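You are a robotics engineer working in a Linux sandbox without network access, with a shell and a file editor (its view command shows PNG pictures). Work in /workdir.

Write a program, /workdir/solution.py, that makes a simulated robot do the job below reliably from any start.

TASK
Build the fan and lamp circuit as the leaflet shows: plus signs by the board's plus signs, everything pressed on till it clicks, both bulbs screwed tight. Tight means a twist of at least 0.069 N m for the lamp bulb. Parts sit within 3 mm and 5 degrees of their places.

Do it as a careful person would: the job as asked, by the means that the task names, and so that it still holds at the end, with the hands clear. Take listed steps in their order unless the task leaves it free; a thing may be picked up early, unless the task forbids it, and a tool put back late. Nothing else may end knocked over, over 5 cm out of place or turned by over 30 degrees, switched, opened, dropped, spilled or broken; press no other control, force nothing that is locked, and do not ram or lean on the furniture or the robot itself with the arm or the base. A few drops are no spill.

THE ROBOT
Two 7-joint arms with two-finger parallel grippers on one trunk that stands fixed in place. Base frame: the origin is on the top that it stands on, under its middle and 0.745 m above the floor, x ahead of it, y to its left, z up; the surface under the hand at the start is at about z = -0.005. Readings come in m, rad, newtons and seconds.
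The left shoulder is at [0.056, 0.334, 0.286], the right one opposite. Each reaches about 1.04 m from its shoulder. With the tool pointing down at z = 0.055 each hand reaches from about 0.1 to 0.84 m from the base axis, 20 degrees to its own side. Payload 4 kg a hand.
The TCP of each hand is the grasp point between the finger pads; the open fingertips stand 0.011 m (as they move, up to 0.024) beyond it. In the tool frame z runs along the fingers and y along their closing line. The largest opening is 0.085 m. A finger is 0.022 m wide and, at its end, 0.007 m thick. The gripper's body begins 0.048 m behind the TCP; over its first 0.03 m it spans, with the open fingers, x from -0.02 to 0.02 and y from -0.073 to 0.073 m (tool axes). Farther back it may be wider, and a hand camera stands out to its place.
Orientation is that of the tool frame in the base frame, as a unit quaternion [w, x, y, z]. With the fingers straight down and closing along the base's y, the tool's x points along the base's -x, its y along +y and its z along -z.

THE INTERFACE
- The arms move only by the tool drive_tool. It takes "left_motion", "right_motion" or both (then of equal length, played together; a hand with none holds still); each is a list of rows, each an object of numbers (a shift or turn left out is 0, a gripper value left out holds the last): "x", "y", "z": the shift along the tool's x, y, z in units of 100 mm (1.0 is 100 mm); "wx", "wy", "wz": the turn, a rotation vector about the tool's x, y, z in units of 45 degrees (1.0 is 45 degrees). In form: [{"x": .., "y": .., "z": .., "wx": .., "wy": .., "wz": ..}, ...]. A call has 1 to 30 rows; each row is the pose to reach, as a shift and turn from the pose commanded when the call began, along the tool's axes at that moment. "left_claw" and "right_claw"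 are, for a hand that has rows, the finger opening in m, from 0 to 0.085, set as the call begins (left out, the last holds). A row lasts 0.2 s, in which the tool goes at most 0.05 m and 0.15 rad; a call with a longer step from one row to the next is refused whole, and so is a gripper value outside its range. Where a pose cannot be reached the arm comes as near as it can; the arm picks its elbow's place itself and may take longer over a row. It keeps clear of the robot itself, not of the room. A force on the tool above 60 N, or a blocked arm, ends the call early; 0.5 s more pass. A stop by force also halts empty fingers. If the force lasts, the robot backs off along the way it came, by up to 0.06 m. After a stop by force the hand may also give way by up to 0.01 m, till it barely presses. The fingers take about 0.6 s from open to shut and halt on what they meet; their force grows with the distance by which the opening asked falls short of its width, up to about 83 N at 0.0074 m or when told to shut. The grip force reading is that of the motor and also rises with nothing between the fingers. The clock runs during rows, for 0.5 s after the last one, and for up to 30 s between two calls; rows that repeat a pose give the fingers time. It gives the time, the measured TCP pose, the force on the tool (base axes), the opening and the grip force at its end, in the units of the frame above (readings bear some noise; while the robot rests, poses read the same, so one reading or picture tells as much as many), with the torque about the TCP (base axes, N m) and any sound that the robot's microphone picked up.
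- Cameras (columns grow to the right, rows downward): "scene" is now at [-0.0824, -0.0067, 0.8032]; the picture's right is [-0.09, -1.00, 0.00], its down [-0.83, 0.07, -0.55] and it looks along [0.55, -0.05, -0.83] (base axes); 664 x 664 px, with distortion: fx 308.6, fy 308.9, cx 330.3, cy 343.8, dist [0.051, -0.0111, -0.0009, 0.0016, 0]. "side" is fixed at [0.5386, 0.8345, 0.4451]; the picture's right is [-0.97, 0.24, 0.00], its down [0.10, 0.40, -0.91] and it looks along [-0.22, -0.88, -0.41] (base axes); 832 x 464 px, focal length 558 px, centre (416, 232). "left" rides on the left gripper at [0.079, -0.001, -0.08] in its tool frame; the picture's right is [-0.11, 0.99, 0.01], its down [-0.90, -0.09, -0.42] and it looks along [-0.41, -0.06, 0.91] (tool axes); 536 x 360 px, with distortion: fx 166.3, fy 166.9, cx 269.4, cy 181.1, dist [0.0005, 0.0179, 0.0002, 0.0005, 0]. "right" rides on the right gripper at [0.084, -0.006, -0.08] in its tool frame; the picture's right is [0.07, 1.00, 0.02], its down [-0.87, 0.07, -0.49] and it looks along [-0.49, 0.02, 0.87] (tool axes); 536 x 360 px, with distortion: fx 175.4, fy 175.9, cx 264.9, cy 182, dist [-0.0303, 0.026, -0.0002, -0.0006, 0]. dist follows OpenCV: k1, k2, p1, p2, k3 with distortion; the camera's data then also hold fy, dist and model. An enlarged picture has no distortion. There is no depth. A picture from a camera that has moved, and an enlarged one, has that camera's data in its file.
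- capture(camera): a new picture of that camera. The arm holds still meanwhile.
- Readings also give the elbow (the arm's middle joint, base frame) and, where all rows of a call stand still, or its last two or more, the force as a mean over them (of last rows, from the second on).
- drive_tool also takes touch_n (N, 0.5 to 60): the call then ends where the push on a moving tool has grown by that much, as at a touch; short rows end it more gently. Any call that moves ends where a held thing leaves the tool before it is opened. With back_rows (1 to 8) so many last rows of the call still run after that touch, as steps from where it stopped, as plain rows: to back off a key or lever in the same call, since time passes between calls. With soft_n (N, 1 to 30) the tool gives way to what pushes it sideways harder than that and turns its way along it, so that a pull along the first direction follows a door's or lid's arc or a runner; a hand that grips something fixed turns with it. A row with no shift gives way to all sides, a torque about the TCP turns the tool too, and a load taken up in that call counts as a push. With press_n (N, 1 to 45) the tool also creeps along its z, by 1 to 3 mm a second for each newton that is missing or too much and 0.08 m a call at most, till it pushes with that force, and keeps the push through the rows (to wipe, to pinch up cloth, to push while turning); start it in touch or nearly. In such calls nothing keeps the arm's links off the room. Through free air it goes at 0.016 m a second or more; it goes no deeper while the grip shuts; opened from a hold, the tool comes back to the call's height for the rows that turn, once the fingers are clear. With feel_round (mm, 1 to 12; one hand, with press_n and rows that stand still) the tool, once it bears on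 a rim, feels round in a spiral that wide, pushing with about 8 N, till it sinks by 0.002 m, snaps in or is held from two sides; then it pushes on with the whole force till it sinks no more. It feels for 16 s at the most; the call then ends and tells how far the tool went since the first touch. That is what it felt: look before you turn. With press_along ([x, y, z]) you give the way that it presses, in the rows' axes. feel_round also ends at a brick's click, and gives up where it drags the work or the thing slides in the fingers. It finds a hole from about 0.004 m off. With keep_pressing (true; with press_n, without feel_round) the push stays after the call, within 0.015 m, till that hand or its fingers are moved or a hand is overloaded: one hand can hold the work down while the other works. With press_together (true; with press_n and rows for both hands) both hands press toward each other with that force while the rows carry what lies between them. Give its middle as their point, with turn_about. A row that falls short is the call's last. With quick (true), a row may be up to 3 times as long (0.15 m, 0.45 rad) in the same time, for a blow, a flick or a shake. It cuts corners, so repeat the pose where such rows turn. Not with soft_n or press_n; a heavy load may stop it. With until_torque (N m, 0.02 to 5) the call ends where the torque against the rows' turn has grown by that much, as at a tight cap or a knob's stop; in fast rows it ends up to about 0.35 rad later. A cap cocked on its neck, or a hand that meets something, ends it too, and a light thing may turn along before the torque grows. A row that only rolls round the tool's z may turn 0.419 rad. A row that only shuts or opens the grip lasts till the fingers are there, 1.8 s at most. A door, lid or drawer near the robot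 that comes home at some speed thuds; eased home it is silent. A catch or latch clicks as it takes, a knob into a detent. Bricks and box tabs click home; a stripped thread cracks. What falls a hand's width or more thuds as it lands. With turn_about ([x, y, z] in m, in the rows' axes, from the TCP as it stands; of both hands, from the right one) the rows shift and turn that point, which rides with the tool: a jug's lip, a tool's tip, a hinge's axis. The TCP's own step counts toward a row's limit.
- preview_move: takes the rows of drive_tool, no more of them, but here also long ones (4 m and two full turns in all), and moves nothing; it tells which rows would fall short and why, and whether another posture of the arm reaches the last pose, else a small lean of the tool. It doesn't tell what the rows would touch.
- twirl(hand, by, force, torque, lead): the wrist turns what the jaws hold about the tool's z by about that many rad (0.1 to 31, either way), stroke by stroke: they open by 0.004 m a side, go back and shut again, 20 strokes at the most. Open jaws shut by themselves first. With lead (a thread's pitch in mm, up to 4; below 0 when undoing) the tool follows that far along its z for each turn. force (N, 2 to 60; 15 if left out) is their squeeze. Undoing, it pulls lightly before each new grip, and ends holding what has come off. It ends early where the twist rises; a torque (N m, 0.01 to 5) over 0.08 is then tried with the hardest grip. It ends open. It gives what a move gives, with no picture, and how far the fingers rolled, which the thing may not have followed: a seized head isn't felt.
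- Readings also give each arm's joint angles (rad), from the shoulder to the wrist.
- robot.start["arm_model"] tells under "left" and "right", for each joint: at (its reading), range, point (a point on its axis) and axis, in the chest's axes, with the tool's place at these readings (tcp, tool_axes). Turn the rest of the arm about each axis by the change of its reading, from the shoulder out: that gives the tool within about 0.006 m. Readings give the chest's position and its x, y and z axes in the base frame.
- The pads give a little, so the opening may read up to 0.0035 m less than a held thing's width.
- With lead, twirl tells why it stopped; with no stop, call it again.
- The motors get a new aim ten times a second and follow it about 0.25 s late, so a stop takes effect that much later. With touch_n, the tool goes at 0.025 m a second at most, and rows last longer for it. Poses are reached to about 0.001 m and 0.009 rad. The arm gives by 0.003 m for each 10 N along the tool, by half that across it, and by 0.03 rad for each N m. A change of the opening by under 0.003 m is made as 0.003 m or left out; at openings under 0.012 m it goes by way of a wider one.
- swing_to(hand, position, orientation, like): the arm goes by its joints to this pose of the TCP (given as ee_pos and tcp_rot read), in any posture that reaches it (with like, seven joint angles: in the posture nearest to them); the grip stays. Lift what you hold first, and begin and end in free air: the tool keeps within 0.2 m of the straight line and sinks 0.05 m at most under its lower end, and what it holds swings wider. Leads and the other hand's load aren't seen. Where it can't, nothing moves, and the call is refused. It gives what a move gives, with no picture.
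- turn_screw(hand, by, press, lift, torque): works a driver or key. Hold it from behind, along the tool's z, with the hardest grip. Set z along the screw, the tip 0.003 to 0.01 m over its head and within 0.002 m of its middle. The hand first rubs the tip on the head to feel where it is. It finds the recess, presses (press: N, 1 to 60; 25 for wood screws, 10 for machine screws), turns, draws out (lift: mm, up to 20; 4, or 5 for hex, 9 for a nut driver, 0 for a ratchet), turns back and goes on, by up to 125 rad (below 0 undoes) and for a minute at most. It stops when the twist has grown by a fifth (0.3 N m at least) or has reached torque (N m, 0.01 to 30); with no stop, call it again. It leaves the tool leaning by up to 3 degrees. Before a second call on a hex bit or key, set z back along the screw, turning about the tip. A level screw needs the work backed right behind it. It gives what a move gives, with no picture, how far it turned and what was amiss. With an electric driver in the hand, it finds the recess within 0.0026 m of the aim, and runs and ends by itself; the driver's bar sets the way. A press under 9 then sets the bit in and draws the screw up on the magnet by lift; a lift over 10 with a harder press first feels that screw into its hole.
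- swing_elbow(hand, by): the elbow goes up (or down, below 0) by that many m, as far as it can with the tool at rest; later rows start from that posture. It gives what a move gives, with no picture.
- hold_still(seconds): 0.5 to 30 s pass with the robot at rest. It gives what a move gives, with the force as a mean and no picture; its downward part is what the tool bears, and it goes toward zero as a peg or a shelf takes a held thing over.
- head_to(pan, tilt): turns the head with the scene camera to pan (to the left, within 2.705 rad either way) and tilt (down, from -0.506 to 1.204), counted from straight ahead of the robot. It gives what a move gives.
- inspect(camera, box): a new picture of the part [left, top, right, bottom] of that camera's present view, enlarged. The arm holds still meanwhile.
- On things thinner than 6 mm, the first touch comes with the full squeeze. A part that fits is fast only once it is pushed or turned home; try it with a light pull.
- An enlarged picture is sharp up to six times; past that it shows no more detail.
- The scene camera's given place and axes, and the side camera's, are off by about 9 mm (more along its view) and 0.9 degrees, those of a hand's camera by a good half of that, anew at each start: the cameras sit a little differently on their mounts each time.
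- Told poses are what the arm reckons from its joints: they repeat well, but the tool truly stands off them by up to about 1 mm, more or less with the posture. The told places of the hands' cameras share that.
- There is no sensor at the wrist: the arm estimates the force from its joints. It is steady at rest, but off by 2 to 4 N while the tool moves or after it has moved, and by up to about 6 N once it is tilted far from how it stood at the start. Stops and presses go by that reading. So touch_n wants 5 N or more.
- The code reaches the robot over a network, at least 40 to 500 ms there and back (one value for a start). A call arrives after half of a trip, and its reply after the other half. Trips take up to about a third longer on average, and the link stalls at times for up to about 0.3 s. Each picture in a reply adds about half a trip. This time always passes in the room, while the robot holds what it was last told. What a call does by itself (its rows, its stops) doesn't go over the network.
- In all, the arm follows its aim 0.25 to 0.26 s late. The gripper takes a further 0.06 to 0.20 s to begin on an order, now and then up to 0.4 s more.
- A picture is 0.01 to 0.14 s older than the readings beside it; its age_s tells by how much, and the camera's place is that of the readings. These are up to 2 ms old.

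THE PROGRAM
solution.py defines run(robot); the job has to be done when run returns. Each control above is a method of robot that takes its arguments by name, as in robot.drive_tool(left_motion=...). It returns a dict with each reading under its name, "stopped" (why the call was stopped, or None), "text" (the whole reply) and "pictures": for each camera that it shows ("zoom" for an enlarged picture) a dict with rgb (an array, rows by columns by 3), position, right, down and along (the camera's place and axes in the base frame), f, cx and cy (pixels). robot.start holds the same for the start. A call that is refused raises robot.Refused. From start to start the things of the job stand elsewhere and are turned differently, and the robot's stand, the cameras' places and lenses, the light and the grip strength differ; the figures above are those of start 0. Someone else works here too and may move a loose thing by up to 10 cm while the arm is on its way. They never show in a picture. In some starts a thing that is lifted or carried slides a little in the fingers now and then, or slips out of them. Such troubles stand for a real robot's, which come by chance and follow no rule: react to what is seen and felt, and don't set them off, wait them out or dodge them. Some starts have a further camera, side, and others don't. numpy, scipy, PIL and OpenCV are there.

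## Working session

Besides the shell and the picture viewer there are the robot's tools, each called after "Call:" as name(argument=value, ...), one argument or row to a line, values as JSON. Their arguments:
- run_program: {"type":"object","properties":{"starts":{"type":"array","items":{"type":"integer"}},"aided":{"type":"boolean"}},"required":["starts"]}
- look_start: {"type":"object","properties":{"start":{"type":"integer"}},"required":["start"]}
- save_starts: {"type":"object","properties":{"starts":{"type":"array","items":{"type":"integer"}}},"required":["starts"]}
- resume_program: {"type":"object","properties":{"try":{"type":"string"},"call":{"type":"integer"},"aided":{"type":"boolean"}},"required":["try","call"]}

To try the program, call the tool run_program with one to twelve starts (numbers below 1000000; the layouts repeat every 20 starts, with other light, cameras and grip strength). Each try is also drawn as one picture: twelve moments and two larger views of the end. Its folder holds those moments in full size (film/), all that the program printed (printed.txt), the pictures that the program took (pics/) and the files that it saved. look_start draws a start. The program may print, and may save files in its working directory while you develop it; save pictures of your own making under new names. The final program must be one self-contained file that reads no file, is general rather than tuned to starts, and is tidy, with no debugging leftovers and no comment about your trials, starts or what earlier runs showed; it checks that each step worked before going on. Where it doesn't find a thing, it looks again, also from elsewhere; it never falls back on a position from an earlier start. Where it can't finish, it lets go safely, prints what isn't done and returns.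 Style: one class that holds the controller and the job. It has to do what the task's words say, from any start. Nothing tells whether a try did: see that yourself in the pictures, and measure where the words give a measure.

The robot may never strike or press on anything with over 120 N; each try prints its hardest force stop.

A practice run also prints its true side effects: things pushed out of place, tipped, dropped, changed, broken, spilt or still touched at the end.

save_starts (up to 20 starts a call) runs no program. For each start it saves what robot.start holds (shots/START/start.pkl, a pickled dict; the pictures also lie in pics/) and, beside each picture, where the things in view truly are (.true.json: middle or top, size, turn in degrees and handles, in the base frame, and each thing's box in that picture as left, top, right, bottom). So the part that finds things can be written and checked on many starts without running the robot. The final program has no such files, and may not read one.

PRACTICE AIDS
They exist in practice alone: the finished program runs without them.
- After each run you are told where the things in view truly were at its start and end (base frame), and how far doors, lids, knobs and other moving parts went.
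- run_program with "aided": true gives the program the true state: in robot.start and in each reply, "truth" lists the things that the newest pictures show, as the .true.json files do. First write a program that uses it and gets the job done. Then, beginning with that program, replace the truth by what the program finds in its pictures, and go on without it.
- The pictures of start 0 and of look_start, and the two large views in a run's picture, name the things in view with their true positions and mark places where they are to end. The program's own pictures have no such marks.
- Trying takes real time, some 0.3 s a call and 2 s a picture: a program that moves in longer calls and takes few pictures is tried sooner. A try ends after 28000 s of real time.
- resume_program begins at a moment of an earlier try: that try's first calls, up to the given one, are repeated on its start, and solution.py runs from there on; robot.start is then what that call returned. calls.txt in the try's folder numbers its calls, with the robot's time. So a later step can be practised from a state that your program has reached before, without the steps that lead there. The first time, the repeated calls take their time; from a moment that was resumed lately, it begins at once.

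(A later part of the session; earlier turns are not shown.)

```bash
cd /workdir && wc -l src/*.py && cat src/a_geometry.py src/d_parts.py
```

```text
   273 src/a_geometry.py
   260 src/b_board.py
   119 src/c_room.py
   152 src/d_parts.py
   196 src/e_match.py
    58 src/f_grasp.py
   303 src/m_control.py
   136 src/n_survey.py
   140 src/o_plan.py
   211 src/p_job.py
    95 src/z_dev.py
  1943 total
"""Builds the fan and lamp circuit with two arms, guided by the hand cameras.

The board's printed pattern gives the scale of the kit and calibrates both cameras. Parts are
found by colour and measured by fitting their shapes. A part that lies on its side, or that no
single grasp can take to its place, is first set down upright on a free spot and gripped anew.
"""
import heapq
import re
from functools import lru_cache
from itertools import islice, product
from types import SimpleNamespace as Record

import cv2
import numpy as np
from numpy.linalg import inv, norm
from scipy import ndimage
from scipy.optimize import least_squares
from scipy.spatial import ConvexHull
from scipy.spatial.transform import Rotation

MM = 0.001
DEG = np.pi / 180
HANDS = ("left", "right")
OTHER = {"left": "right", "right": "left"}
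X, Y, Z = np.eye(3)
DOWN = np.diag([-1.0, 1.0, -1.0, 1.0])


# ---------------------------------------------------------------- poses


def pose_of(rotation, position):
    pose = np.eye(4)
    pose[:3, :3], pose[:3, 3] = rotation, position
    return pose


def shift(vector):
    return pose_of(np.eye(3), vector)


def turn(vector):
    return pose_of(cv2.Rodrigues(np.array(vector, float))[0], 0.0)


def turn_about(pose, vector):
    """A pose turned on the spot, about base axes."""
    return pose_of(turn(vector)[:3, :3] @ pose[:3, :3], pose[:3, 3])


def nudge(step):
    """The pose made of a shift (first three numbers) and a rotation vector (last three)."""
    return shift(step[:3]) @ turn(step[3:6])


def rotation_vector(pose):
    return Rotation.from_matrix(pose[:3, :3]).as_rotvec()


def apply(pose, points):
    return np.asarray(points) @ pose[:3, :3].T + pose[:3, 3]


def unit(vectors):
    return vectors / np.maximum(norm(vectors, axis=-1, keepdims=True), 1e-12)


def heading(vector):
    return np.arctan2(vector[1], vector[0])


def first(items):
    return items[0]


def shortfall(value, wanted):
    """A penalty that is 0 from the wanted value on and 1 at zero."""
    return np.maximum(1 - value / wanted, 0) ** 2


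def box_gap(points, pose, half):
    """Signed distance from a box, given by the pose of its middle and its half sizes."""
    beyond = np.abs((points - pose[:3, 3]) @ pose[:3, :3]) - half
    return norm(np.maximum(beyond, 0), axis=-1) + np.minimum(beyond.max(-1), 0)


def rod(start, end, radius, count):
    """Balls (x, y, z, radius) in a row."""
    return np.c_[np.linspace(start, end, count), np.full(count, radius)]


def carried(tools, balls):
    """The middles of tool-frame balls at each of several tool poses."""
    return balls[:, :3] @ tools[:, :3, :3].transpose(0, 2, 1) + tools[:, None, :3, 3]


def ball_gap(points, balls):
    """Distance from the nearest of some balls."""
    flat = points.reshape(-1, 3)
    square = (flat**2).sum(1)[:, None] + (balls[:, :3] ** 2).sum(1) - 2 * flat @ balls[:, :3].T
    return (np.sqrt(np.maximum(square, 0)) - balls[:, 3]).min(1).reshape(points.shape[:-1])


# ---------------------------------------------------------------- the robot's shape

MAST = np.vstack([
    [[0, 0, 0.02, 0.066], [-0.11, 0, 0.82, 0.1]],
    rod([-0.09, -0.013, 0.098], [0.066, -0.013, 0.098], 0.023, 7),
    rod([-0.09, 0.013, 0.098], [0.066, 0.013, 0.098], 0.023, 7),
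    rod([0, 0, 0.1], [-0.14, 0, 0.72], 0.032, 16),
])
UPPER_ARM = (np.linspace(0.17, 1, 6), [0.06, 0.06, 0.06, 0.06, 0.06, 0.072])
FOREARM = (np.linspace(0.2, 1, 5), [0.058, 0.052, 0.048, 0.05, 0.06])
WRIST = (np.array([0.2, 0.36]), [0.048, 0.044])
ARM_RADII = np.r_[UPPER_ARM[1], FOREARM[1], WRIST[1]]
JOINT_WEIGHTS = np.array([1, 1, 1, 1, 0.7, 0.8, 0.5])
WIDEST = 0.085
ABOVE_FINGERS = 14 * DEG  # a hand camera's free view is centred this far above its axis
LOW_THINGS = 0.07  # the board with its parts is no higher than this
PARKING = ((0.3, 0.37), (0.2, 0.42))  # distances from the shoulder, and heights


def make_arm(model, chest):
    """The arm's joints and tool in the base frame, with all readings at zero."""
    motion, points, axes = shift(chest), [], []
    for point, axis, angle in zip(np.array(model["point"]), unit(np.array(model["axis"])), model["at"]):
        points.append(apply(motion, point))
        axes.append(np.round(motion[:3, :3] @ axis))
        motion = motion @ shift(point) @ turn(-angle * axis) @ shift(-point)
    tool = motion @ pose_of(np.transpose(model["tool_axes"]), model["tcp"])
    tool[:3, :3] = np.round(tool[:3, :3])
    shoulder = np.r_[points[0][:2], points[1][2]]
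    return Record(
        points=np.array(points), axes=np.array(axes), tool=tool, limits=np.array(model["range"]),
        shoulder=shoulder, lengths=np.diff([points[1][2], points[3][2], points[5][2], tool[2, 3]]),
        column=np.vstack([rod(shoulder * [1, 1, 0.05], shoulder * [1, 1, 0.8], 0.052, 7),
                          np.r_[shoulder, 0.072]]))


def forward(arm, angles):
    """Joint places, joint axes and tool poses for rows of joint angles."""
    angles = np.atleast_2d(angles)
    frame = np.tile(np.eye(3), (len(angles), 1, 1))
    place = np.tile(arm.points[0], (len(angles), 1))
    places, axes = [], []
    links = np.diff(np.vstack([arm.points, arm.tool[:3, 3]]), axis=0)
    for axis, link, angle in zip(arm.axes, links, angles.T[:, :, None, None]):
        places.append(place)
        axes.append(frame @ axis)
        skew = np.array([[0, -axis[2], axis[1]], [axis[2], 0, -axis[0]], [-axis[1], axis[0], 0]])
        frame = frame @ (np.eye(3) + np.sin(angle) * skew + (1 - np.cos(angle)) * (skew @ skew))
        place = place + frame @ link
    tools = np.tile(np.eye(4), (len(angles), 1, 1))
    tools[:, :3, :3], tools[:, :3, 3] = frame @ arm.tool[:3, :3], place
    return np.stack(places, 1), np.stack(axes, 1), tools


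def converge(arm, angles, tool, rounds=3):
    """Moves each row of joint angles the shortest way to a tool pose; also gives what is missed."""
    angles = np.atleast_2d(angles)
    for remaining in range(rounds, -1, -1):
        places, axes, tools = forward(arm, angles)
        twist = Rotation.from_matrix(tool[:3, :3] @ tools[:, :3, :3].transpose(0, 2, 1)).as_rotvec()
        error = np.c_[tool[:3, 3] - tools[:, :3, 3], 0.3 * twist]
        if remaining:
            rates = np.concatenate([np.cross(axes, tools[:, None, :3, 3] - places), 0.3 * axes], 2)
            gram = rates.transpose(0, 2, 1) @ rates + 2e-5 * np.eye(6)
            angles = angles + (rates @ np.linalg.solve(gram, error[..., None]))[..., 0]
    return angles, norm(error, axis=1)


def ball_joint_angles(frames):
    """Both sets of z-y-z angles that give some rotations."""
    first = np.arctan2(frames[:, 1, 2], frames[:, 0, 2])
    middle = np.arccos(np.clip(frames[:, 2, 2], -1, 1))
    last = np.arctan2(frames[:, 2, 1], -frames[:, 2, 0])
    return np.c_[first, middle, last], np.c_[first + np.pi, -middle, last + np.pi]


def elbow_bend(arm, tools):
    """The elbow angle that tool poses call for."""
    upper, fore, hand = arm.lengths
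    span = norm(tools[..., :3, 3] - hand * tools[..., :3, 2] - arm.shoulder, axis=-1)
    return np.arccos(np.clip((span**2 - upper**2 - fore**2) / (2 * upper * fore), -1, 1))


def in_reach(arm, tools):
    bend = elbow_bend(arm, tools)
    return (bend > 0.42) & (bend < arm.limits[3, 1] - 0.035)


def limit_room(arm, angles):
    return np.minimum(angles - arm.limits[:, 0], arm.limits[:, 1] - angles)


def postures(arm, tool):
    """Joint angles that reach a tool pose, with the elbow at places round its circle."""
    if not in_reach(arm, tool):
        return np.zeros((0, 7))
    upper, fore, hand = arm.lengths
    bend = elbow_bend(arm, tool)
    reach = tool[:3, 3] - hand * tool[:3, 2] - arm.shoulder
    along = unit(reach)
    across = unit(np.cross(along, Z))
    swivel = np.arange(-105, 106, 15)[:, None] * DEG
    lift = np.arctan2(fore * np.sin(bend), upper + fore * np.cos(bend))
    outward = np.cos(swivel) * np.cross(across, along) + np.sin(swivel) * across
    bone = np.cos(lift) * along + np.sin(lift) * outward
    hinge = np.cross(outward, along)
    elbow = np.stack([np.cross(hinge, bone), hinge, bone], 2)
    wrist = (elbow @ turn(bend * Y)[:3, :3]).transpose(0, 2, 1) @ tool[:3, :3] @ arm.tool[:3, :3].T
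    angles = np.vstack([np.c_[first, np.full(len(swivel), bend), last]
                        for first in ball_joint_angles(elbow) for last in ball_joint_angles(wrist)])
    angles = (angles * arm.axes.sum(1) + np.pi) % (2 * np.pi) - np.pi
    angles, missed = converge(arm, angles, tool, 2)
    return angles[(missed < MM) & (limit_room(arm, angles).min(1) > 0.03)]


def swing_cost(start, goal):
    return 0.25 * (np.abs(goal - start) * JOINT_WEIGHTS).sum(-1)


def joint_line(start, goal, step=0.05):
    return np.linspace(start, goal, int((np.abs(goal - start) * np.sqrt(JOINT_WEIGHTS)).max() / step) + 2)


def shortest_path(nodes, joins):
    """A short way through postures from the first to the second, by steps that pass a test; else None."""
    lengths = norm((nodes[:, None] - nodes) * JOINT_WEIGHTS, axis=2)
    queue, parents = [(0.0, 0.0, 0, 0)], {}
    while queue and 1 not in parents:
        _, length, node, parent = heapq.heappop(queue)
        if node not in parents and (node == 0 or joins(nodes[parent], nodes[node])):
            parents[node] = parent
            for step in {1, *np.argsort(lengths[node])[:25]}:
                so_far = length + 0.3 + lengths[node, step]
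                heapq.heappush(queue, (so_far + 1.5 * lengths[step, 1], so_far, step, node))
    path = [1]
    while parents.get(path[0], path[0]) != path[0]:
        path.insert(0, parents[path[0]])
    return list(nodes[path]) if path[0] == 0 else None


def nearly_straight(track):
    """Whether a track keeps near the line between its ends, as one swing must."""
    off = norm(track - np.linspace(track[0], track[-1], len(track)), axis=1).max()
    return off < 0.15 and track[:, 2].min() > track[[0, -1], 2].min() - 0.035


def arm_points(places, tools):
    """The middles of the balls (radii: ARM_RADII) that stand for an arm."""
    joints = [places[:, 1], places[:, 3], places[:, 5], tools[:, :3, 3]]
    return np.concatenate([start[:, None] + link[0][:, None] * (end - start)[:, None] for start, end, link
                           in zip(joints, joints[1:], (UPPER_ARM, FOREARM, WRIST))], 1)


def fingertip(opening):
    """How far the fingertips stand beyond the TCP."""
    return np.sqrt((57.15 * MM) ** 2 - (opening / 2 - 5.2 * MM) ** 2) - 32.7 * MM


def gripper_balls(opening, camera):
    """Balls that stand for the fingers, the gripper's body and its cameras, in the tool frame."""
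    tip, half = fingertip(opening) / MM, opening / 2 / MM
    side = [[x, half + 3.5, tip - 3.5, 4] for x in (-7.5, 0, 7.5)]
    side += [[x, half + 6.5, tip - back, 7.5] for x in (-5, 5) for back in (12, 22, 32)]
    side += [[x, half + out, tip - back, 10] for x in (-6, 6) for out, back in ((8, 44), (23, 50))]
    side += [[x, half / 2 + 10, tip - 68, 13] for x in (-9, 9)]
    side += [[0, half / 2 + 43, tip - 73, 15], [0, 61, tip - 97, 15], [0, 20, -72, 24],
             [-42, 10, -94, 18], [52, 26, -150, 27]]
    middle = [[0, 0, -65, 24], [0, 0, -118, 42], [0, 0, -155, 42], [-42, 0, -110, 22], [52, 0, -116, 15],
              [55, 0, -150, 24], [*(camera / MM - 20 * Z), 24]]
    return np.vstack([side, np.multiply(side, [1, -1, 1, 1]), middle]) * MM


# ---------------------------------------------------------------- the parts
# Millimetres of a kit at scale 1. A part's origin is the middle of its underside; x runs along it,
# toward its plus sign if it has one. It is made of convex pieces, of which the first is its body.


def cuboid(start, end, width, low, high):
    return np.array(list(product((start, end), (-width / 2, width / 2), (low, high))), float)


def lathe(*profile, x=0.0):
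    """An upright round piece, from pairs of radius and height."""
    angles = np.arange(16) * np.pi / 8
    return np.array([[x + radius * np.cos(angle), radius * np.sin(angle), height]
                     for radius, height in profile for angle in angles])


def barrel(start, end, radius, height):
    return lathe((radius, start), (radius, end), x=height)[:, ::-1]


def blade(angle):
    outline = ((6, 3.0), (19.5, 7.4), (25, 7.3), (29.7, 2.0))
    corners = [[x, y, 5.2 + rise + 0.28 * y] for x, half in outline for y in (-half, half) for rise in (0, 1)]
    return apply(turn(angle * Z), corners)


def block(colour, *pieces):
    rivets = [("gold", lathe((3.4, 16), (3.4, 16.5), x=x)) for x in (-18.2, 18.2)]
    return [(colour, cuboid(-23.8, 23.8, 21.7, 0, 15.8)), *pieces, *rivets]


def bulb(colour):
    dome = lathe((9.5, 10), (10, 17), (9.1, 22), (6.5, 26.7), (3, 29.3))
    return [(colour, dome), ("steel", lathe((11, 0), (11, 10)))]


POST = ("gold", lathe((4.9, 16), (4.9, 24.7)))
PIECES = {
    "bridge": block("blue", ("gold", cuboid(-15, 15, 5, 16, 16.4))),
    "fuse": block("white", ("steel", barrel(-9.7, 9.7, 2.3, 19))),
    "diode": block("purple", ("black", barrel(-9, 6, 3, 19)), ("red", cuboid(6, 16, 18, 16, 16.2)),
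                   ("white", cuboid(9.5, 12.5, 10.5, 16, 16.4))),
    "resistor": block("yellow", ("any", barrel(-8, 8, 3.3, 19))),
    "buzzer": block("black", ("black", lathe((9.2, 16), (9.2, 27)))),
    "capacitor": block("teal", ("navy", lathe((6.7, 16), (6.7, 32)))),
    "red lamp": block("red", POST),
    "green lamp": block("green", POST),
    "motor": block("orange", ("steel", lathe((10.1, 16), (10.1, 40.6))), ("steel", lathe((1.4, 40.6), (1.4, 51)))),
    "red bulb": bulb("red"),
    "green bulb": bulb("green"),
    "fan": [("pink", lathe((7.5, 0), (7.5, 21), (4.2, 25.8)))] + [("pink", blade(k * 120 * DEG)) for k in range(3)],
    "power pack": [("steel", cuboid(-30, 30, 34, 0, 30)), ("black", cuboid(-27.5, 10, 30, 30, 30.2)),
                   ("red", cuboid(10, 27.5, 30, 30, 30.2)), ("white", cuboid(12, 25.6, 4, 30, 30.4)),
                   ("white", cuboid(16.8, 20.8, 13.6, 30, 30.4)), ("white", cuboid(-25.5, -12, 4, 30, 30.4))],
}
SYMMETRY = {"diode": 360, "power pack": 360, "fan": 120, "red bulb": 0, "green bulb": 0}  # degrees; else 180
BULB_LEAN = 98 * DEG  # a bulb on its side rests on collar and dome


def piece_edges(corners, hull):
    """Points along a convex piece's edges, with each edge's direction and the normals of its two faces."""
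    rows = []
    for face, others in enumerate(hull.neighbors):
        for skip, other in enumerate(others):
            normals = hull.equations[[face, other], :3]
            if face < other and normals[0] @ normals[1] < 0.999:
                start, end = corners[np.delete(hull.simplices[face], skip)]
                count = int(norm(end - start) / (1.5 * MM) + 0.5)
                rows += [np.r_[start + (k + 0.5) / count * (end - start), unit(end - start), normals.ravel()]
                         for k in range(count)]
    return np.reshape(rows, (-1, 4, 3))


@lru_cache(None)
def shape_of(kind, scale):
    """All that is needed to draw a part and to keep clear of it, in metres."""
    colours, pieces = zip(*[(colour, corners * scale) for colour, corners in PIECES[kind]])
    hulls = [ConvexHull(piece) for piece in pieces]
    planes = [np.unique(np.round(hull.equations, 7), axis=0) for hull in hulls]
    middles = np.array([(piece.min(0) + piece.max(0)) / 2 for piece in pieces])
    corners, telling = np.vstack(pieces), colours.index("red") if kind == "power pack" else 0
    return Record(
        kind=kind, scale=scale, colours=colours, pieces=pieces, corners=corners, middle=middles[0],
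        radius=norm(corners - middles[0], axis=1).max(), symmetry=SYMMETRY.get(kind, 180),
        middles=middles, halves=np.array([np.ptp(piece, axis=0) / 2 for piece in pieces]),
        hallmark=colours[telling], hallmark_place=middles[telling],
        planes=np.vstack(planes), starts=np.cumsum([0] + [len(rows) for rows in planes[:-1]]),
        edges=np.vstack([piece_edges(*pair) for pair in zip(pieces, hulls)]))


def middle_of(part):
    return apply(part.pose, part.shape.middle)


def top_of(part):
    return apply(part.pose, part.shape.corners)[:, 2].max()


def part_gap(part, points):
    """Signed distance from the boxes round a part's pieces."""
    local = (points - part.pose[:3, 3]) @ part.pose[:3, :3]
    beyond = np.abs(local[..., None, :] - part.shape.middles) - part.shape.halves
    return (norm(np.maximum(beyond, 0), axis=-1) + np.minimum(beyond.max(-1), 0)).min(-1)


def resting(shape, tilt):
    """The pose of a tilted part that rests on the level z = 0, with its middle over the origin."""
    return shift(np.r_[-apply(tilt, shape.middle)[:2], -apply(tilt, shape.corners)[:, 2].min()]) @ tilt


def side_tilts(shape):
    if "bulb" in shape.kind:
        return [turn(side * BULB_LEAN * X) for side in (1, -1)]
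    return [turn(side * 90 * DEG * X) for side in (1, -1) if shape.kind != "fan"]


def rest_poses(shape, unusual):
    """The ways in which a part may lie, at headings all round."""
    tilts = [(np.eye(4), shape.symmetry)]
    if unusual or shape.kind in ("motor", "capacitor", "red bulb", "green bulb"):
        tilts += [(tilt, 360) for tilt in side_tilts(shape)[:1 + (shape.symmetry == 360)]]
    return [turn(angle * DEG * Z) @ resting(shape, tilt) for tilt, span in tilts for angle in range(0, span or 1, 15)]


def cast(shape, eye, ways):
    """How far rays go, in their own lengths, till they meet a part, and which piece they meet."""
    rates = (ways @ shape.planes[:, :3].T + 1e-12).astype(np.float32)
    lengths = (-shape.planes @ np.r_[eye, 1]).astype(np.float32) / rates
    enter = np.maximum.reduceat(np.where(rates < 0, lengths, -np.inf), shape.starts, axis=1)
    leave = np.minimum.reduceat(np.where(rates > 0, lengths, np.inf), shape.starts, axis=1)
    enter[enter > leave] = np.inf
    return enter.min(1), enter.argmin(1)


def sketch(shape, pose, view, spacing):
    """What a camera sees of a part: points on its pieces, just outside it and on its edges."""
    eye = apply(inv(pose), view.pose[:3, 3])
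    toward = unit(shape.middle - eye)
    across = unit(np.cross(toward, [0.8, 0.5, 0.03]))
    steps = np.arange(-shape.radius - 5 * MM, shape.radius + 5 * MM, spacing)[:, None]
    grid = (shape.middle + steps * across + steps[:, None] * np.cross(toward, across)).reshape(-1, 3)
    depths, pieces = cast(shape, eye, grid - eye)
    hit = np.isfinite(depths)
    away = ndimage.distance_transform_edt(~hit.reshape(len(steps), -1)).ravel() * spacing
    facing = (shape.edges[:, 2:] * (eye - shape.edges[:, :1])).sum(2) > 0
    crease = (shape.edges[:, 2] * shape.edges[:, 3]).sum(1) < 0.5
    edges = shape.edges[(facing[:, 0] != facing[:, 1]) | (facing.all(1) & crease)]
    edges = edges[cast(shape, eye, edges[:, 0] - eye)[0] > 1 - 0.1 * MM / norm(eye)]
    return Record(surface=eye + (grid[hit] - eye) * depths[hit, None], pieces=pieces[hit], edges=edges[:, :2],
                  halo=grid[(away > 1.2 * spacing) & (away < 2 * spacing + MM)])
```

```bash
cd /workdir && cat src/f_grasp.py src/m_control.py
```

```text
# ---------------------------------------------------------------- grasps and the leaflet's steps

PAD_HALF = 11 * MM
HOVER = 0.11  # the hand comes and goes this far above a grasp
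FINGER_PLAYS = np.array([16, 11, 7]) * MM  # the fingers come down opened by this much more than a part's width
STEEPEST, EASY_LEAN, STEEPEST_PRESS, EASY_PRESS = np.array([60, 35, 40, 12]) * DEG
GUARD = 10  # newtons at which a careful move stops
TIGHT = 0.15  # N m; well over the least twist that the task asks for
CLICKS = {"snap", "click"}
ATTEMPTS = 6
STOPOVER_COST, NO_MOVE = 3.0, (np.inf, None, None)
PITCHES = (0, 10, 20, 30, 40)
ROLLS = (0, 15, 30, 45, 50, 55, 60, 75, 90, 105, 120, 130, 145, 165, 180)
STEPS = (
    ("bridge", "middle bridge"), ("bridge", "corner bridge"), ("bridge", "near bridge"),
    ("diode", "diode"), ("fuse", "fuse"), ("resistor", "left resistor"), ("resistor", "right resistor"),
    ("buzzer", "buzzer"), ("capacitor", "capacitor"), ("red lamp", "left lamp"), ("green lamp", "right lamp"),
    ("motor", "motor"), ("red bulb", "left lamp"), ("green bulb", "right lamp"), ("fan", "motor"),
    ("power pack", "power pack"),
)
# Heights above the board, at scale 1, at which a part's underside first touches and at which it is home.
HEIGHTS = {"red bulb": (25, 16), "green bulb": (25, 16), "fan": (52, 42)}
BLOCK_HEIGHTS = (9, 0)


def is_round(shape):
    return shape.kind in HEIGHTS


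@lru_cache(None)
def grasps_of(kind, scale):
    """Tool poses in a part's frame. The fingertips go as deep as keeps them off the faces it may rest on."""
    shape, grasps = shape_of(kind, scale), []
    halves = shape.halves[1 if "bulb" in kind else 0]
    for yaw in range(0, 360, 30 if is_round(shape) else 90):
        by_ends = yaw % 180 == 90
        half, width = halves[int(by_ends)], 2 * halves[1 - by_ends]
        leans = ROLLS if by_ends and kind != "fan" else PITCHES
        for lean in np.unique(np.r_[leans, np.negative(leans)]) * DEG:
            lift = 11 * scale if kind == "fan" else 2.2 * MM if abs(lean) > 40 * DEG else 3.5 * MM
            sink, spread = PAD_HALF * np.abs([np.sin(lean), np.cos(lean)])
            tips = [-np.sign(lean) * min(sink, max(half - 2.2 * MM - spread, 0)), 0, lift + sink]
            if abs(lean) > 90 * DEG:
                tips[2] = min(tips[2] + 2 * spread, 2 * halves[2] - 2.2 * MM - sink) if abs(lean) > 120 * DEG else tips[2]
            pose = turn(yaw * DEG * Z) @ shift(tips) @ turn(lean * Y) @ DOWN @ shift(-fingertip(width) * Z)
            grasps.append(Record(pose=pose, width=width, lean=lean, cost=0.7 * (by_ends and not is_round(shape))))
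    return grasps


def lean_of(tools):
    """The angle between the fingers and straight down."""
    return np.arccos(np.clip(-tools[..., 2, 2], -1, 1))


def cost_of(option):
    return option.cost


# ---------------------------------------------------------------- the controller and the job


class CircuitBuilder:
    """Moves the arms, looks, and builds the circuit. A step that fails raises RuntimeError."""

    def __init__(self, robot):
        self.robot, self.state = robot, robot.start
        self.arms = {hand: make_arm(robot.start["arm_model"][hand], robot.start["chest position"])
                     for hand in HANDS}
        self.lenses = {hand: robot.capture(camera=hand)["pictures"][hand] for hand in HANDS}
        self.told_mounts = {hand: inv(self.tool(hand)) @ camera_pose(self.lenses[hand]) for hand in HANDS}
        self.mounts = dict(self.told_mounts)
        self.room = Record(table=0.0, walls=[], leaflet=None, boxes=[], bare=None, clutter=None)
        self.board = None
        self.palettes = {hand: None for hand in HANDS}
        self.overviews, self.sights = [], []
        self.parts, self.to_do = [], list(STEPS)
        self.last_seen, self.known_ways = {}, {}
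        self.sounds, self.tried, self.mishaps = set(), [], []
        self.held = {hand: None for hand in HANDS}
        self.aims = {hand: self.tool(hand) for hand in HANDS}
        self.random = np.random.default_rng(0)

    # ------------------------------------------------------------ readings

    def call(self, control, **arguments):
        """Runs a control that moves the robot, and keeps its readings."""
        try:
            self.state = getattr(self.robot, control)(**arguments)
        except self.robot.Refused as refusal:
            raise RuntimeError(f"{control} was refused: {refusal}") from None
        for line in self.state["text"].splitlines():
            if line.startswith("heard:"):
                self.sounds.update(re.findall("[a-z]+", line))
        return self.state

    def tool(self, hand):
        rotation = Rotation.from_quat(np.roll(self.state[f"{hand}_tcp_rot"], -1))
        return pose_of(rotation.as_matrix(), self.state[f"{hand}_ee_pos"])

    def angles(self, hand):
        return np.array(self.state[f"{hand}_joint angles"])

    def opening(self, hand):
        return self.state[f"{hand}_grip_width"]

    def force(self, hand):
        return np.array(self.state[f"{hand}_wrist_force"])

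    # ------------------------------------------------------------ clearances

    def hand_balls(self, hand, opening=None):
        """The gripper in its tool frame; as it is now, with its load, unless an opening is given."""
        balls = gripper_balls(self.opening(hand) if opening is None else opening, self.mounts[hand][:3, 3])
        held = self.held[hand]
        if opening is None and held:
            shape = held.part.shape
            balls = np.vstack([balls, np.c_[apply(held.pose, shape.middles), norm(shape.halves, axis=1)]])
        return balls

    def arm_balls(self, hand, angles, opening=None):
        """Arm and gripper in the base frame, for one or several postures."""
        places, _, tools = forward(self.arms[hand], angles)
        balls = self.hand_balls(hand, opening)
        points = np.concatenate([arm_points(places, tools), carried(tools, balls)], 1)
        return np.c_[points.reshape(-1, 3), np.tile(np.r_[ARM_RADII, balls[:, 3]], len(tools))]

    def trunk_balls(self):
        return np.vstack([MAST] + [arm.column for arm in self.arms.values()])

    def hand_gap(self, hand, tools, opening=None):
        """The gripper's clearance from the room and the trunk at tool poses."""
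        balls = self.hand_balls(hand, opening)
        points = carried(tools, balls)
        return (np.minimum(room_gap(self.room, points), ball_gap(points, self.trunk_balls())) - balls[:, 3]).min(1)

    def arm_gap(self, hand, angles):
        """The arm's clearance from the room, the trunk and its own hand in postures."""
        places, _, tools = forward(self.arms[hand], angles)
        points = arm_points(places, tools)
        gaps = np.minimum(room_gap(self.room, points), points[..., 2] - self.room.table - 0.03)
        gaps = np.minimum(gaps, ball_gap(points, np.vstack([MAST, self.arms[OTHER[hand]].column])))
        gaps[:, -4:] = np.minimum(gaps[:, -4:], ball_gap(points[:, -4:], self.arms[hand].column))
        return (gaps - ARM_RADII).min(1)

    def travel_gap(self, hand, angles, other=None):
        """Clearance of arm and hand from everything, the things on the table and other balls too."""
        balls = self.hand_balls(hand)
        tools = forward(self.arms[hand], angles)[2]
        height = (carried(tools, balls)[..., 2] - balls[:, 3]).min(1) - self.room.table - LOW_THINGS
        gaps = np.min([self.arm_gap(hand, angles), self.hand_gap(hand, tools) - 0.015, height], 0)
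        if other is not None:
            own = self.arm_balls(hand, angles)
            gaps = np.minimum(gaps, (ball_gap(own[:, :3], other) - own[:, 3]).reshape(len(tools), -1).min(1) - 0.015)
        return gaps

    def ways_through(self, hand, tools):
        """The costs and the joint angles of all clear ways to pass through tool poses."""
        arm = self.arms[hand]
        chain = [postures(arm, tools[0])]
        if not len(chain[0]) or not in_reach(arm, np.array(tools)).all():
            return np.zeros(0), np.zeros((0, len(tools), 7))
        costs = np.zeros(len(chain[0]))
        for tool in tools[1:]:
            angles, missed = converge(arm, chain[-1], tool, 4)
            costs += np.where(missed < MM, np.abs(angles - chain[-1]).max(1) ** 2, np.inf)
            chain.append(angles)
        for angles in chain:
            gap, play = self.arm_gap(hand, angles), limit_room(arm, angles).min(1)
            costs += np.where((gap > 0.015) & (play > 0.03), 0, np.inf)
            costs += 4 * shortfall(gap, 0.08) + 2 * shortfall(play, 0.3) + shortfall(np.abs(angles[:, 5]), 0.25)
        return costs[np.isfinite(costs)], np.stack(chain, 1)[np.isfinite(costs)]

    def best_posture(self, hand, tools, near):
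        """The cost and the joint angles of the best way to pass through tool poses; else None."""
        costs, chains = self.ways_through(hand, tools)
        costs = costs + swing_cost(chains[:, 0], near)
        return (costs.min(), chains[costs.argmin()]) if len(costs) else None

    # ------------------------------------------------------------ moving

    def find_path(self, hand, goal, other):
        """Postures that lead to a goal on clear, straight lines in joint space; else None."""
        arm, start = self.arms[hand], self.angles(hand)
        end_gaps = self.travel_gap(hand, [start, goal], other)

        def clear(angles):
            margin = np.min([gap - 3 * MM + 0.03 * np.abs(angles - end).max(1)
                             for gap, end in zip(end_gaps, (start, goal))], 0)
            return self.travel_gap(hand, angles, other) >= np.minimum(margin, min(0.025, end_gaps.max() - 3 * MM))

        def joins(one, other):
            return clear(joint_line(one, other)).all()

        if joins(start, goal):
            return [start, goal]
        ends, nodes = forward(arm, [start, goal])[2][:, :3, 3], [start, goal]
        for share, rise in product(np.linspace(0, 1, 5), (0.05, 0.15)):
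            angles = start + share * (goal - start)
            tool = pose_of(forward(arm, angles)[2][0, :3, :3], [1 - share, share] @ ends + rise * Z)
            nodes.append(converge(arm, angles, tool, 4)[0][0])
        for spread in (0.6, 0.9, 1.2, 1.2, 1.2):
            scatter = np.linspace(0.1, spread, 150)[:, None] * self.random.normal(size=(150, 7))
            extra = start + np.clip(self.random.uniform(-0.2, 1.2, (150, 1)), 0, 1) * (goal - start) + scatter
            extra = np.clip(extra, arm.limits[:, 0] + 0.1, arm.limits[:, 1] - 0.1)
            tools = forward(arm, extra)[2]
            nodes += list(extra[clear(extra) & in_reach(arm, tools) & (tools[:, 2, 2] < 0)][:45])
            path = shortest_path(np.array(nodes), lambda one, other: limit_room(arm, other).min() > 0.02 and joins(one, other))
            if path:
                return path
        return None

    def swing_tool(self, hand, tool, like):
        """One swing to a tool pose; tells whether the robot took it."""
        quaternion = np.roll(Rotation.from_matrix(tool[:3, :3]).as_quat(), 1)
        try:
            reply = self.call("swing_to", hand=hand, position=tool[:3, 3].tolist(), orientation=quaternion.tolist(),
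                              like=like.tolist())
        except RuntimeError:
            return False
        self.aims[hand] = self.tool(hand) if reply["stopped"] else tool
        if reply["stopped"]:
            raise RuntimeError(reply["stopped"])
        return True

    def swing(self, hand, goal):
        """Follows a straight line in joint space, in pieces that keep the tool near a straight line."""
        line = joint_line(self.angles(hand), goal)
        tools = forward(self.arms[hand], line)[2]
        done = 0
        while done < len(line) - 1:
            end = max(end for end in range(done + 1, len(line)) if nearly_straight(tools[done:end + 1, :3, 3]))
            while not self.swing_tool(hand, tools[end], line[end]):
                if end == done + 1:
                    raise RuntimeError("the arm can't swing that way")
                end = (done + end + 1) // 2
            done = end

    def travel(self, hand, goal, later=()):
        """Takes an arm to a posture; the other arm first makes way for this and for later postures."""
        idle = OTHER[hand]
        path = self.find_path(hand, goal, None)
        if path is None:
            raise RuntimeError("there is no clear path")
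        swept = self.arm_balls(hand, np.vstack([joint_line(*ends, 0.25) for ends in zip(path, path[1:])] + [*later]))
        other = self.arm_balls(idle, self.angles(idle))
        if (ball_gap(other[:, :3], swept) - other[:, 3]).min() < 0.07:
            self.make_way(idle, swept)
            path = self.find_path(hand, goal, self.arm_balls(idle, self.angles(idle)))
            if path is None:
                raise RuntimeError("the other arm is in the way")
        for angles in path[1:]:
            self.swing(hand, angles)

    def make_way(self, hand, swept):
        """Parks an arm well away from some balls."""
        arm, options = self.arms[hand], []
        outward = np.sign(arm.shoulder[1])
        for bearing, (distance, height) in product(np.arange(-45, 91, 15) * DEG * outward, PARKING):
            tool = shift(arm.shoulder * [1, 1, 0]) @ turn(bearing * Z) @ shift([distance, 0, height]) @ DOWN
            for roll in (0, -outward * np.pi / 2):
                rolled = turn_about(tool, roll * Z)
                found = self.best_posture(hand, [rolled], self.angles(hand))
                if found and self.hand_gap(hand, rolled[None])[0] > 0.03:
                    balls = self.arm_balls(hand, found[1][0])
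                    apart = (ball_gap(balls[:, :3], swept) - balls[:, 3]).min()
                    options.append((found[0] + 20 * shortfall(apart, 0.2), found[1][0]))
        other = self.arm_balls(OTHER[hand], self.angles(OTHER[hand]))
        for _, goal in sorted(options, key=first)[:5]:
            path = self.find_path(hand, goal, other)
            if path:
                for angles in path[1:]:
                    self.swing(hand, angles)
                return

    def drive(self, hand, step, stride=0.03, rest=0, opening=None, **options):
        """Moves the tool straight by a pose given in its own frame, then rests for some rows."""
        way, twist = step[:3, 3], rotation_vector(step)
        count = int(np.clip(np.ceil(max(norm(way) / stride, norm(twist) / 0.12)), 1, 30 - rest))
        shares = np.minimum(np.arange(1, count + rest + 1) / count, 1)
        rows = shares[:, None] * np.r_[way / 0.1, twist / (45 * DEG)]
        options[f"{hand}_motion"] = [dict(zip(("x", "y", "z", "wx", "wy", "wz"), row)) for row in rows.tolist()]
        if opening is not None:
            options[f"{hand}_claw"] = float(np.clip(opening, 0, WIDEST))
        reply = self.call("drive_tool", **options)
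        self.aims[hand] = self.tool(hand) if reply["stopped"] or "press_n" in options else self.aims[hand] @ step
        return reply

    def reach(self, hand, target, **options):
        """Moves the tool straight to a pose through free air."""
        reply = self.drive(hand, inv(self.aims[hand]) @ target, **options)
        if reply["stopped"]:
            raise RuntimeError(reply["stopped"])

    def slide(self, hand, way, **options):
        """Shifts the tool along base axes."""
        return self.drive(hand, shift(way @ self.tool(hand)[:3, :3]), **options)

    def set_fingers(self, hand, opening):
        return self.drive(hand, np.eye(4), opening=opening)

    # ------------------------------------------------------------ looking

    def picture(self, hand, box):
        """An undistorted picture of part of a hand camera's view, with the robot masked out."""
        shot = self.robot.inspect(camera=hand, box=[int(round(edge)) for edge in box])["pictures"]["zoom"]
        tool = camera_pose(shot) @ inv(self.told_mounts[hand])
        view = Record(hand=hand, tool=tool, pose=tool @ self.mounts[hand], rgb=np.asarray(shot["rgb"]), f=shot["f"],
                      centre=np.array([shot["cx"], shot["cy"]]), hidden=np.zeros(shot["rgb"].shape[:2], np.uint8),
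                      palette=self.palettes[hand])
        arms = [self.arm_balls(side, self.angles(side), self.opening(side)) for side in HANDS]
        balls = np.vstack([self.trunk_balls(), *arms])
        paint_balls(view.hidden, view, balls[norm(balls[:, :3] - view.pose[:3, 3], axis=1) > 1.3 * balls[:, 3]])
        return view

    def look(self, hand, points):
        """The closest picture that shows some base-frame points."""
        lens = self.lenses[hand]
        size = np.array(lens["rgb"].shape[1::-1])
        local = apply(inv(self.tool(hand) @ self.mounts[hand]), points)
        flat = np.clip(local[:, :2] / np.maximum(local[:, 2:], MM), -2, 2)
        square = (flat**2).sum(1, keepdims=True)
        near, far = lens.get("dist", (0, 0))[:2]
        pixels = flat * (1 + near * square + far * square**2) * lens["f"] + [lens["cx"], lens["cy"]]
        pixels = np.clip(pixels, 0, size)
        half = size / 2 * np.clip((np.ptp(pixels, axis=0) / size).max(), 1 / 6, 1)
        middle = np.clip((pixels.min(0) + pixels.max(0)) / 2, half, size - half)
        return self.picture(hand, [*(middle - half), *(middle + half)])

    def look_wide(self, hand):
        return self.picture(hand, [0, 0, *self.lenses[hand]["rgb"].shape[1::-1]])

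    def aim(self, hands, eyes, target, side=(0, 0, 0)):
        """Points a camera at a target from one of some places, earlier ones first; gives its hand.

        The camera is to stand out from the gripper toward the given side, if that can be done.
        """
        options = []
        for hand, (rank, eye) in product(hands, enumerate(eyes)):
            way = unit(target - eye)
            facing = shift(eye) @ turn(unit(np.cross(way, Z)) * np.arccos(-way[2])) @ DOWN
            tools = np.array([facing @ turn(roll * Z) @ turn(-ABOVE_FINGERS * X) @ inv(self.mounts[hand])
                              for roll in np.arange(0, 360, 30) * DEG])
            for tool in tools[self.hand_gap(hand, tools) > 0.03]:
                found = self.best_posture(hand, [tool], self.angles(hand))
                if found and self.travel_gap(hand, found[1])[0] > 0.015:
                    options.append((found[0] + 0.3 * rank + 2 * tool[2, 2] - 3 * tool[:3, 0] @ side, hand, found[1][0]))
        for _, hand, angles in sorted(options, key=first)[:3]:
            if self.find_path(hand, angles, None):
                self.travel(hand, angles)
                return hand
        return None

    def go_home(self, hand, roll=0.0):
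        """Raises a hand over its side of the table, with the elbow above the shoulder."""
        arm = self.arms[hand]
        tool = shift([0.31, 0.6 * arm.shoulder[1], 0.37]) @ turn(-np.sign(arm.shoulder[1]) * roll * Z) @ DOWN
        angles = postures(arm, tool)
        off = norm((forward(arm, angles)[0][:, 3] - arm.shoulder)[:, :2], axis=1)
        self.travel(hand, angles[(30 * off + (np.abs(angles - self.angles(hand)) * JOINT_WEIGHTS).sum(1)).argmin()])
```

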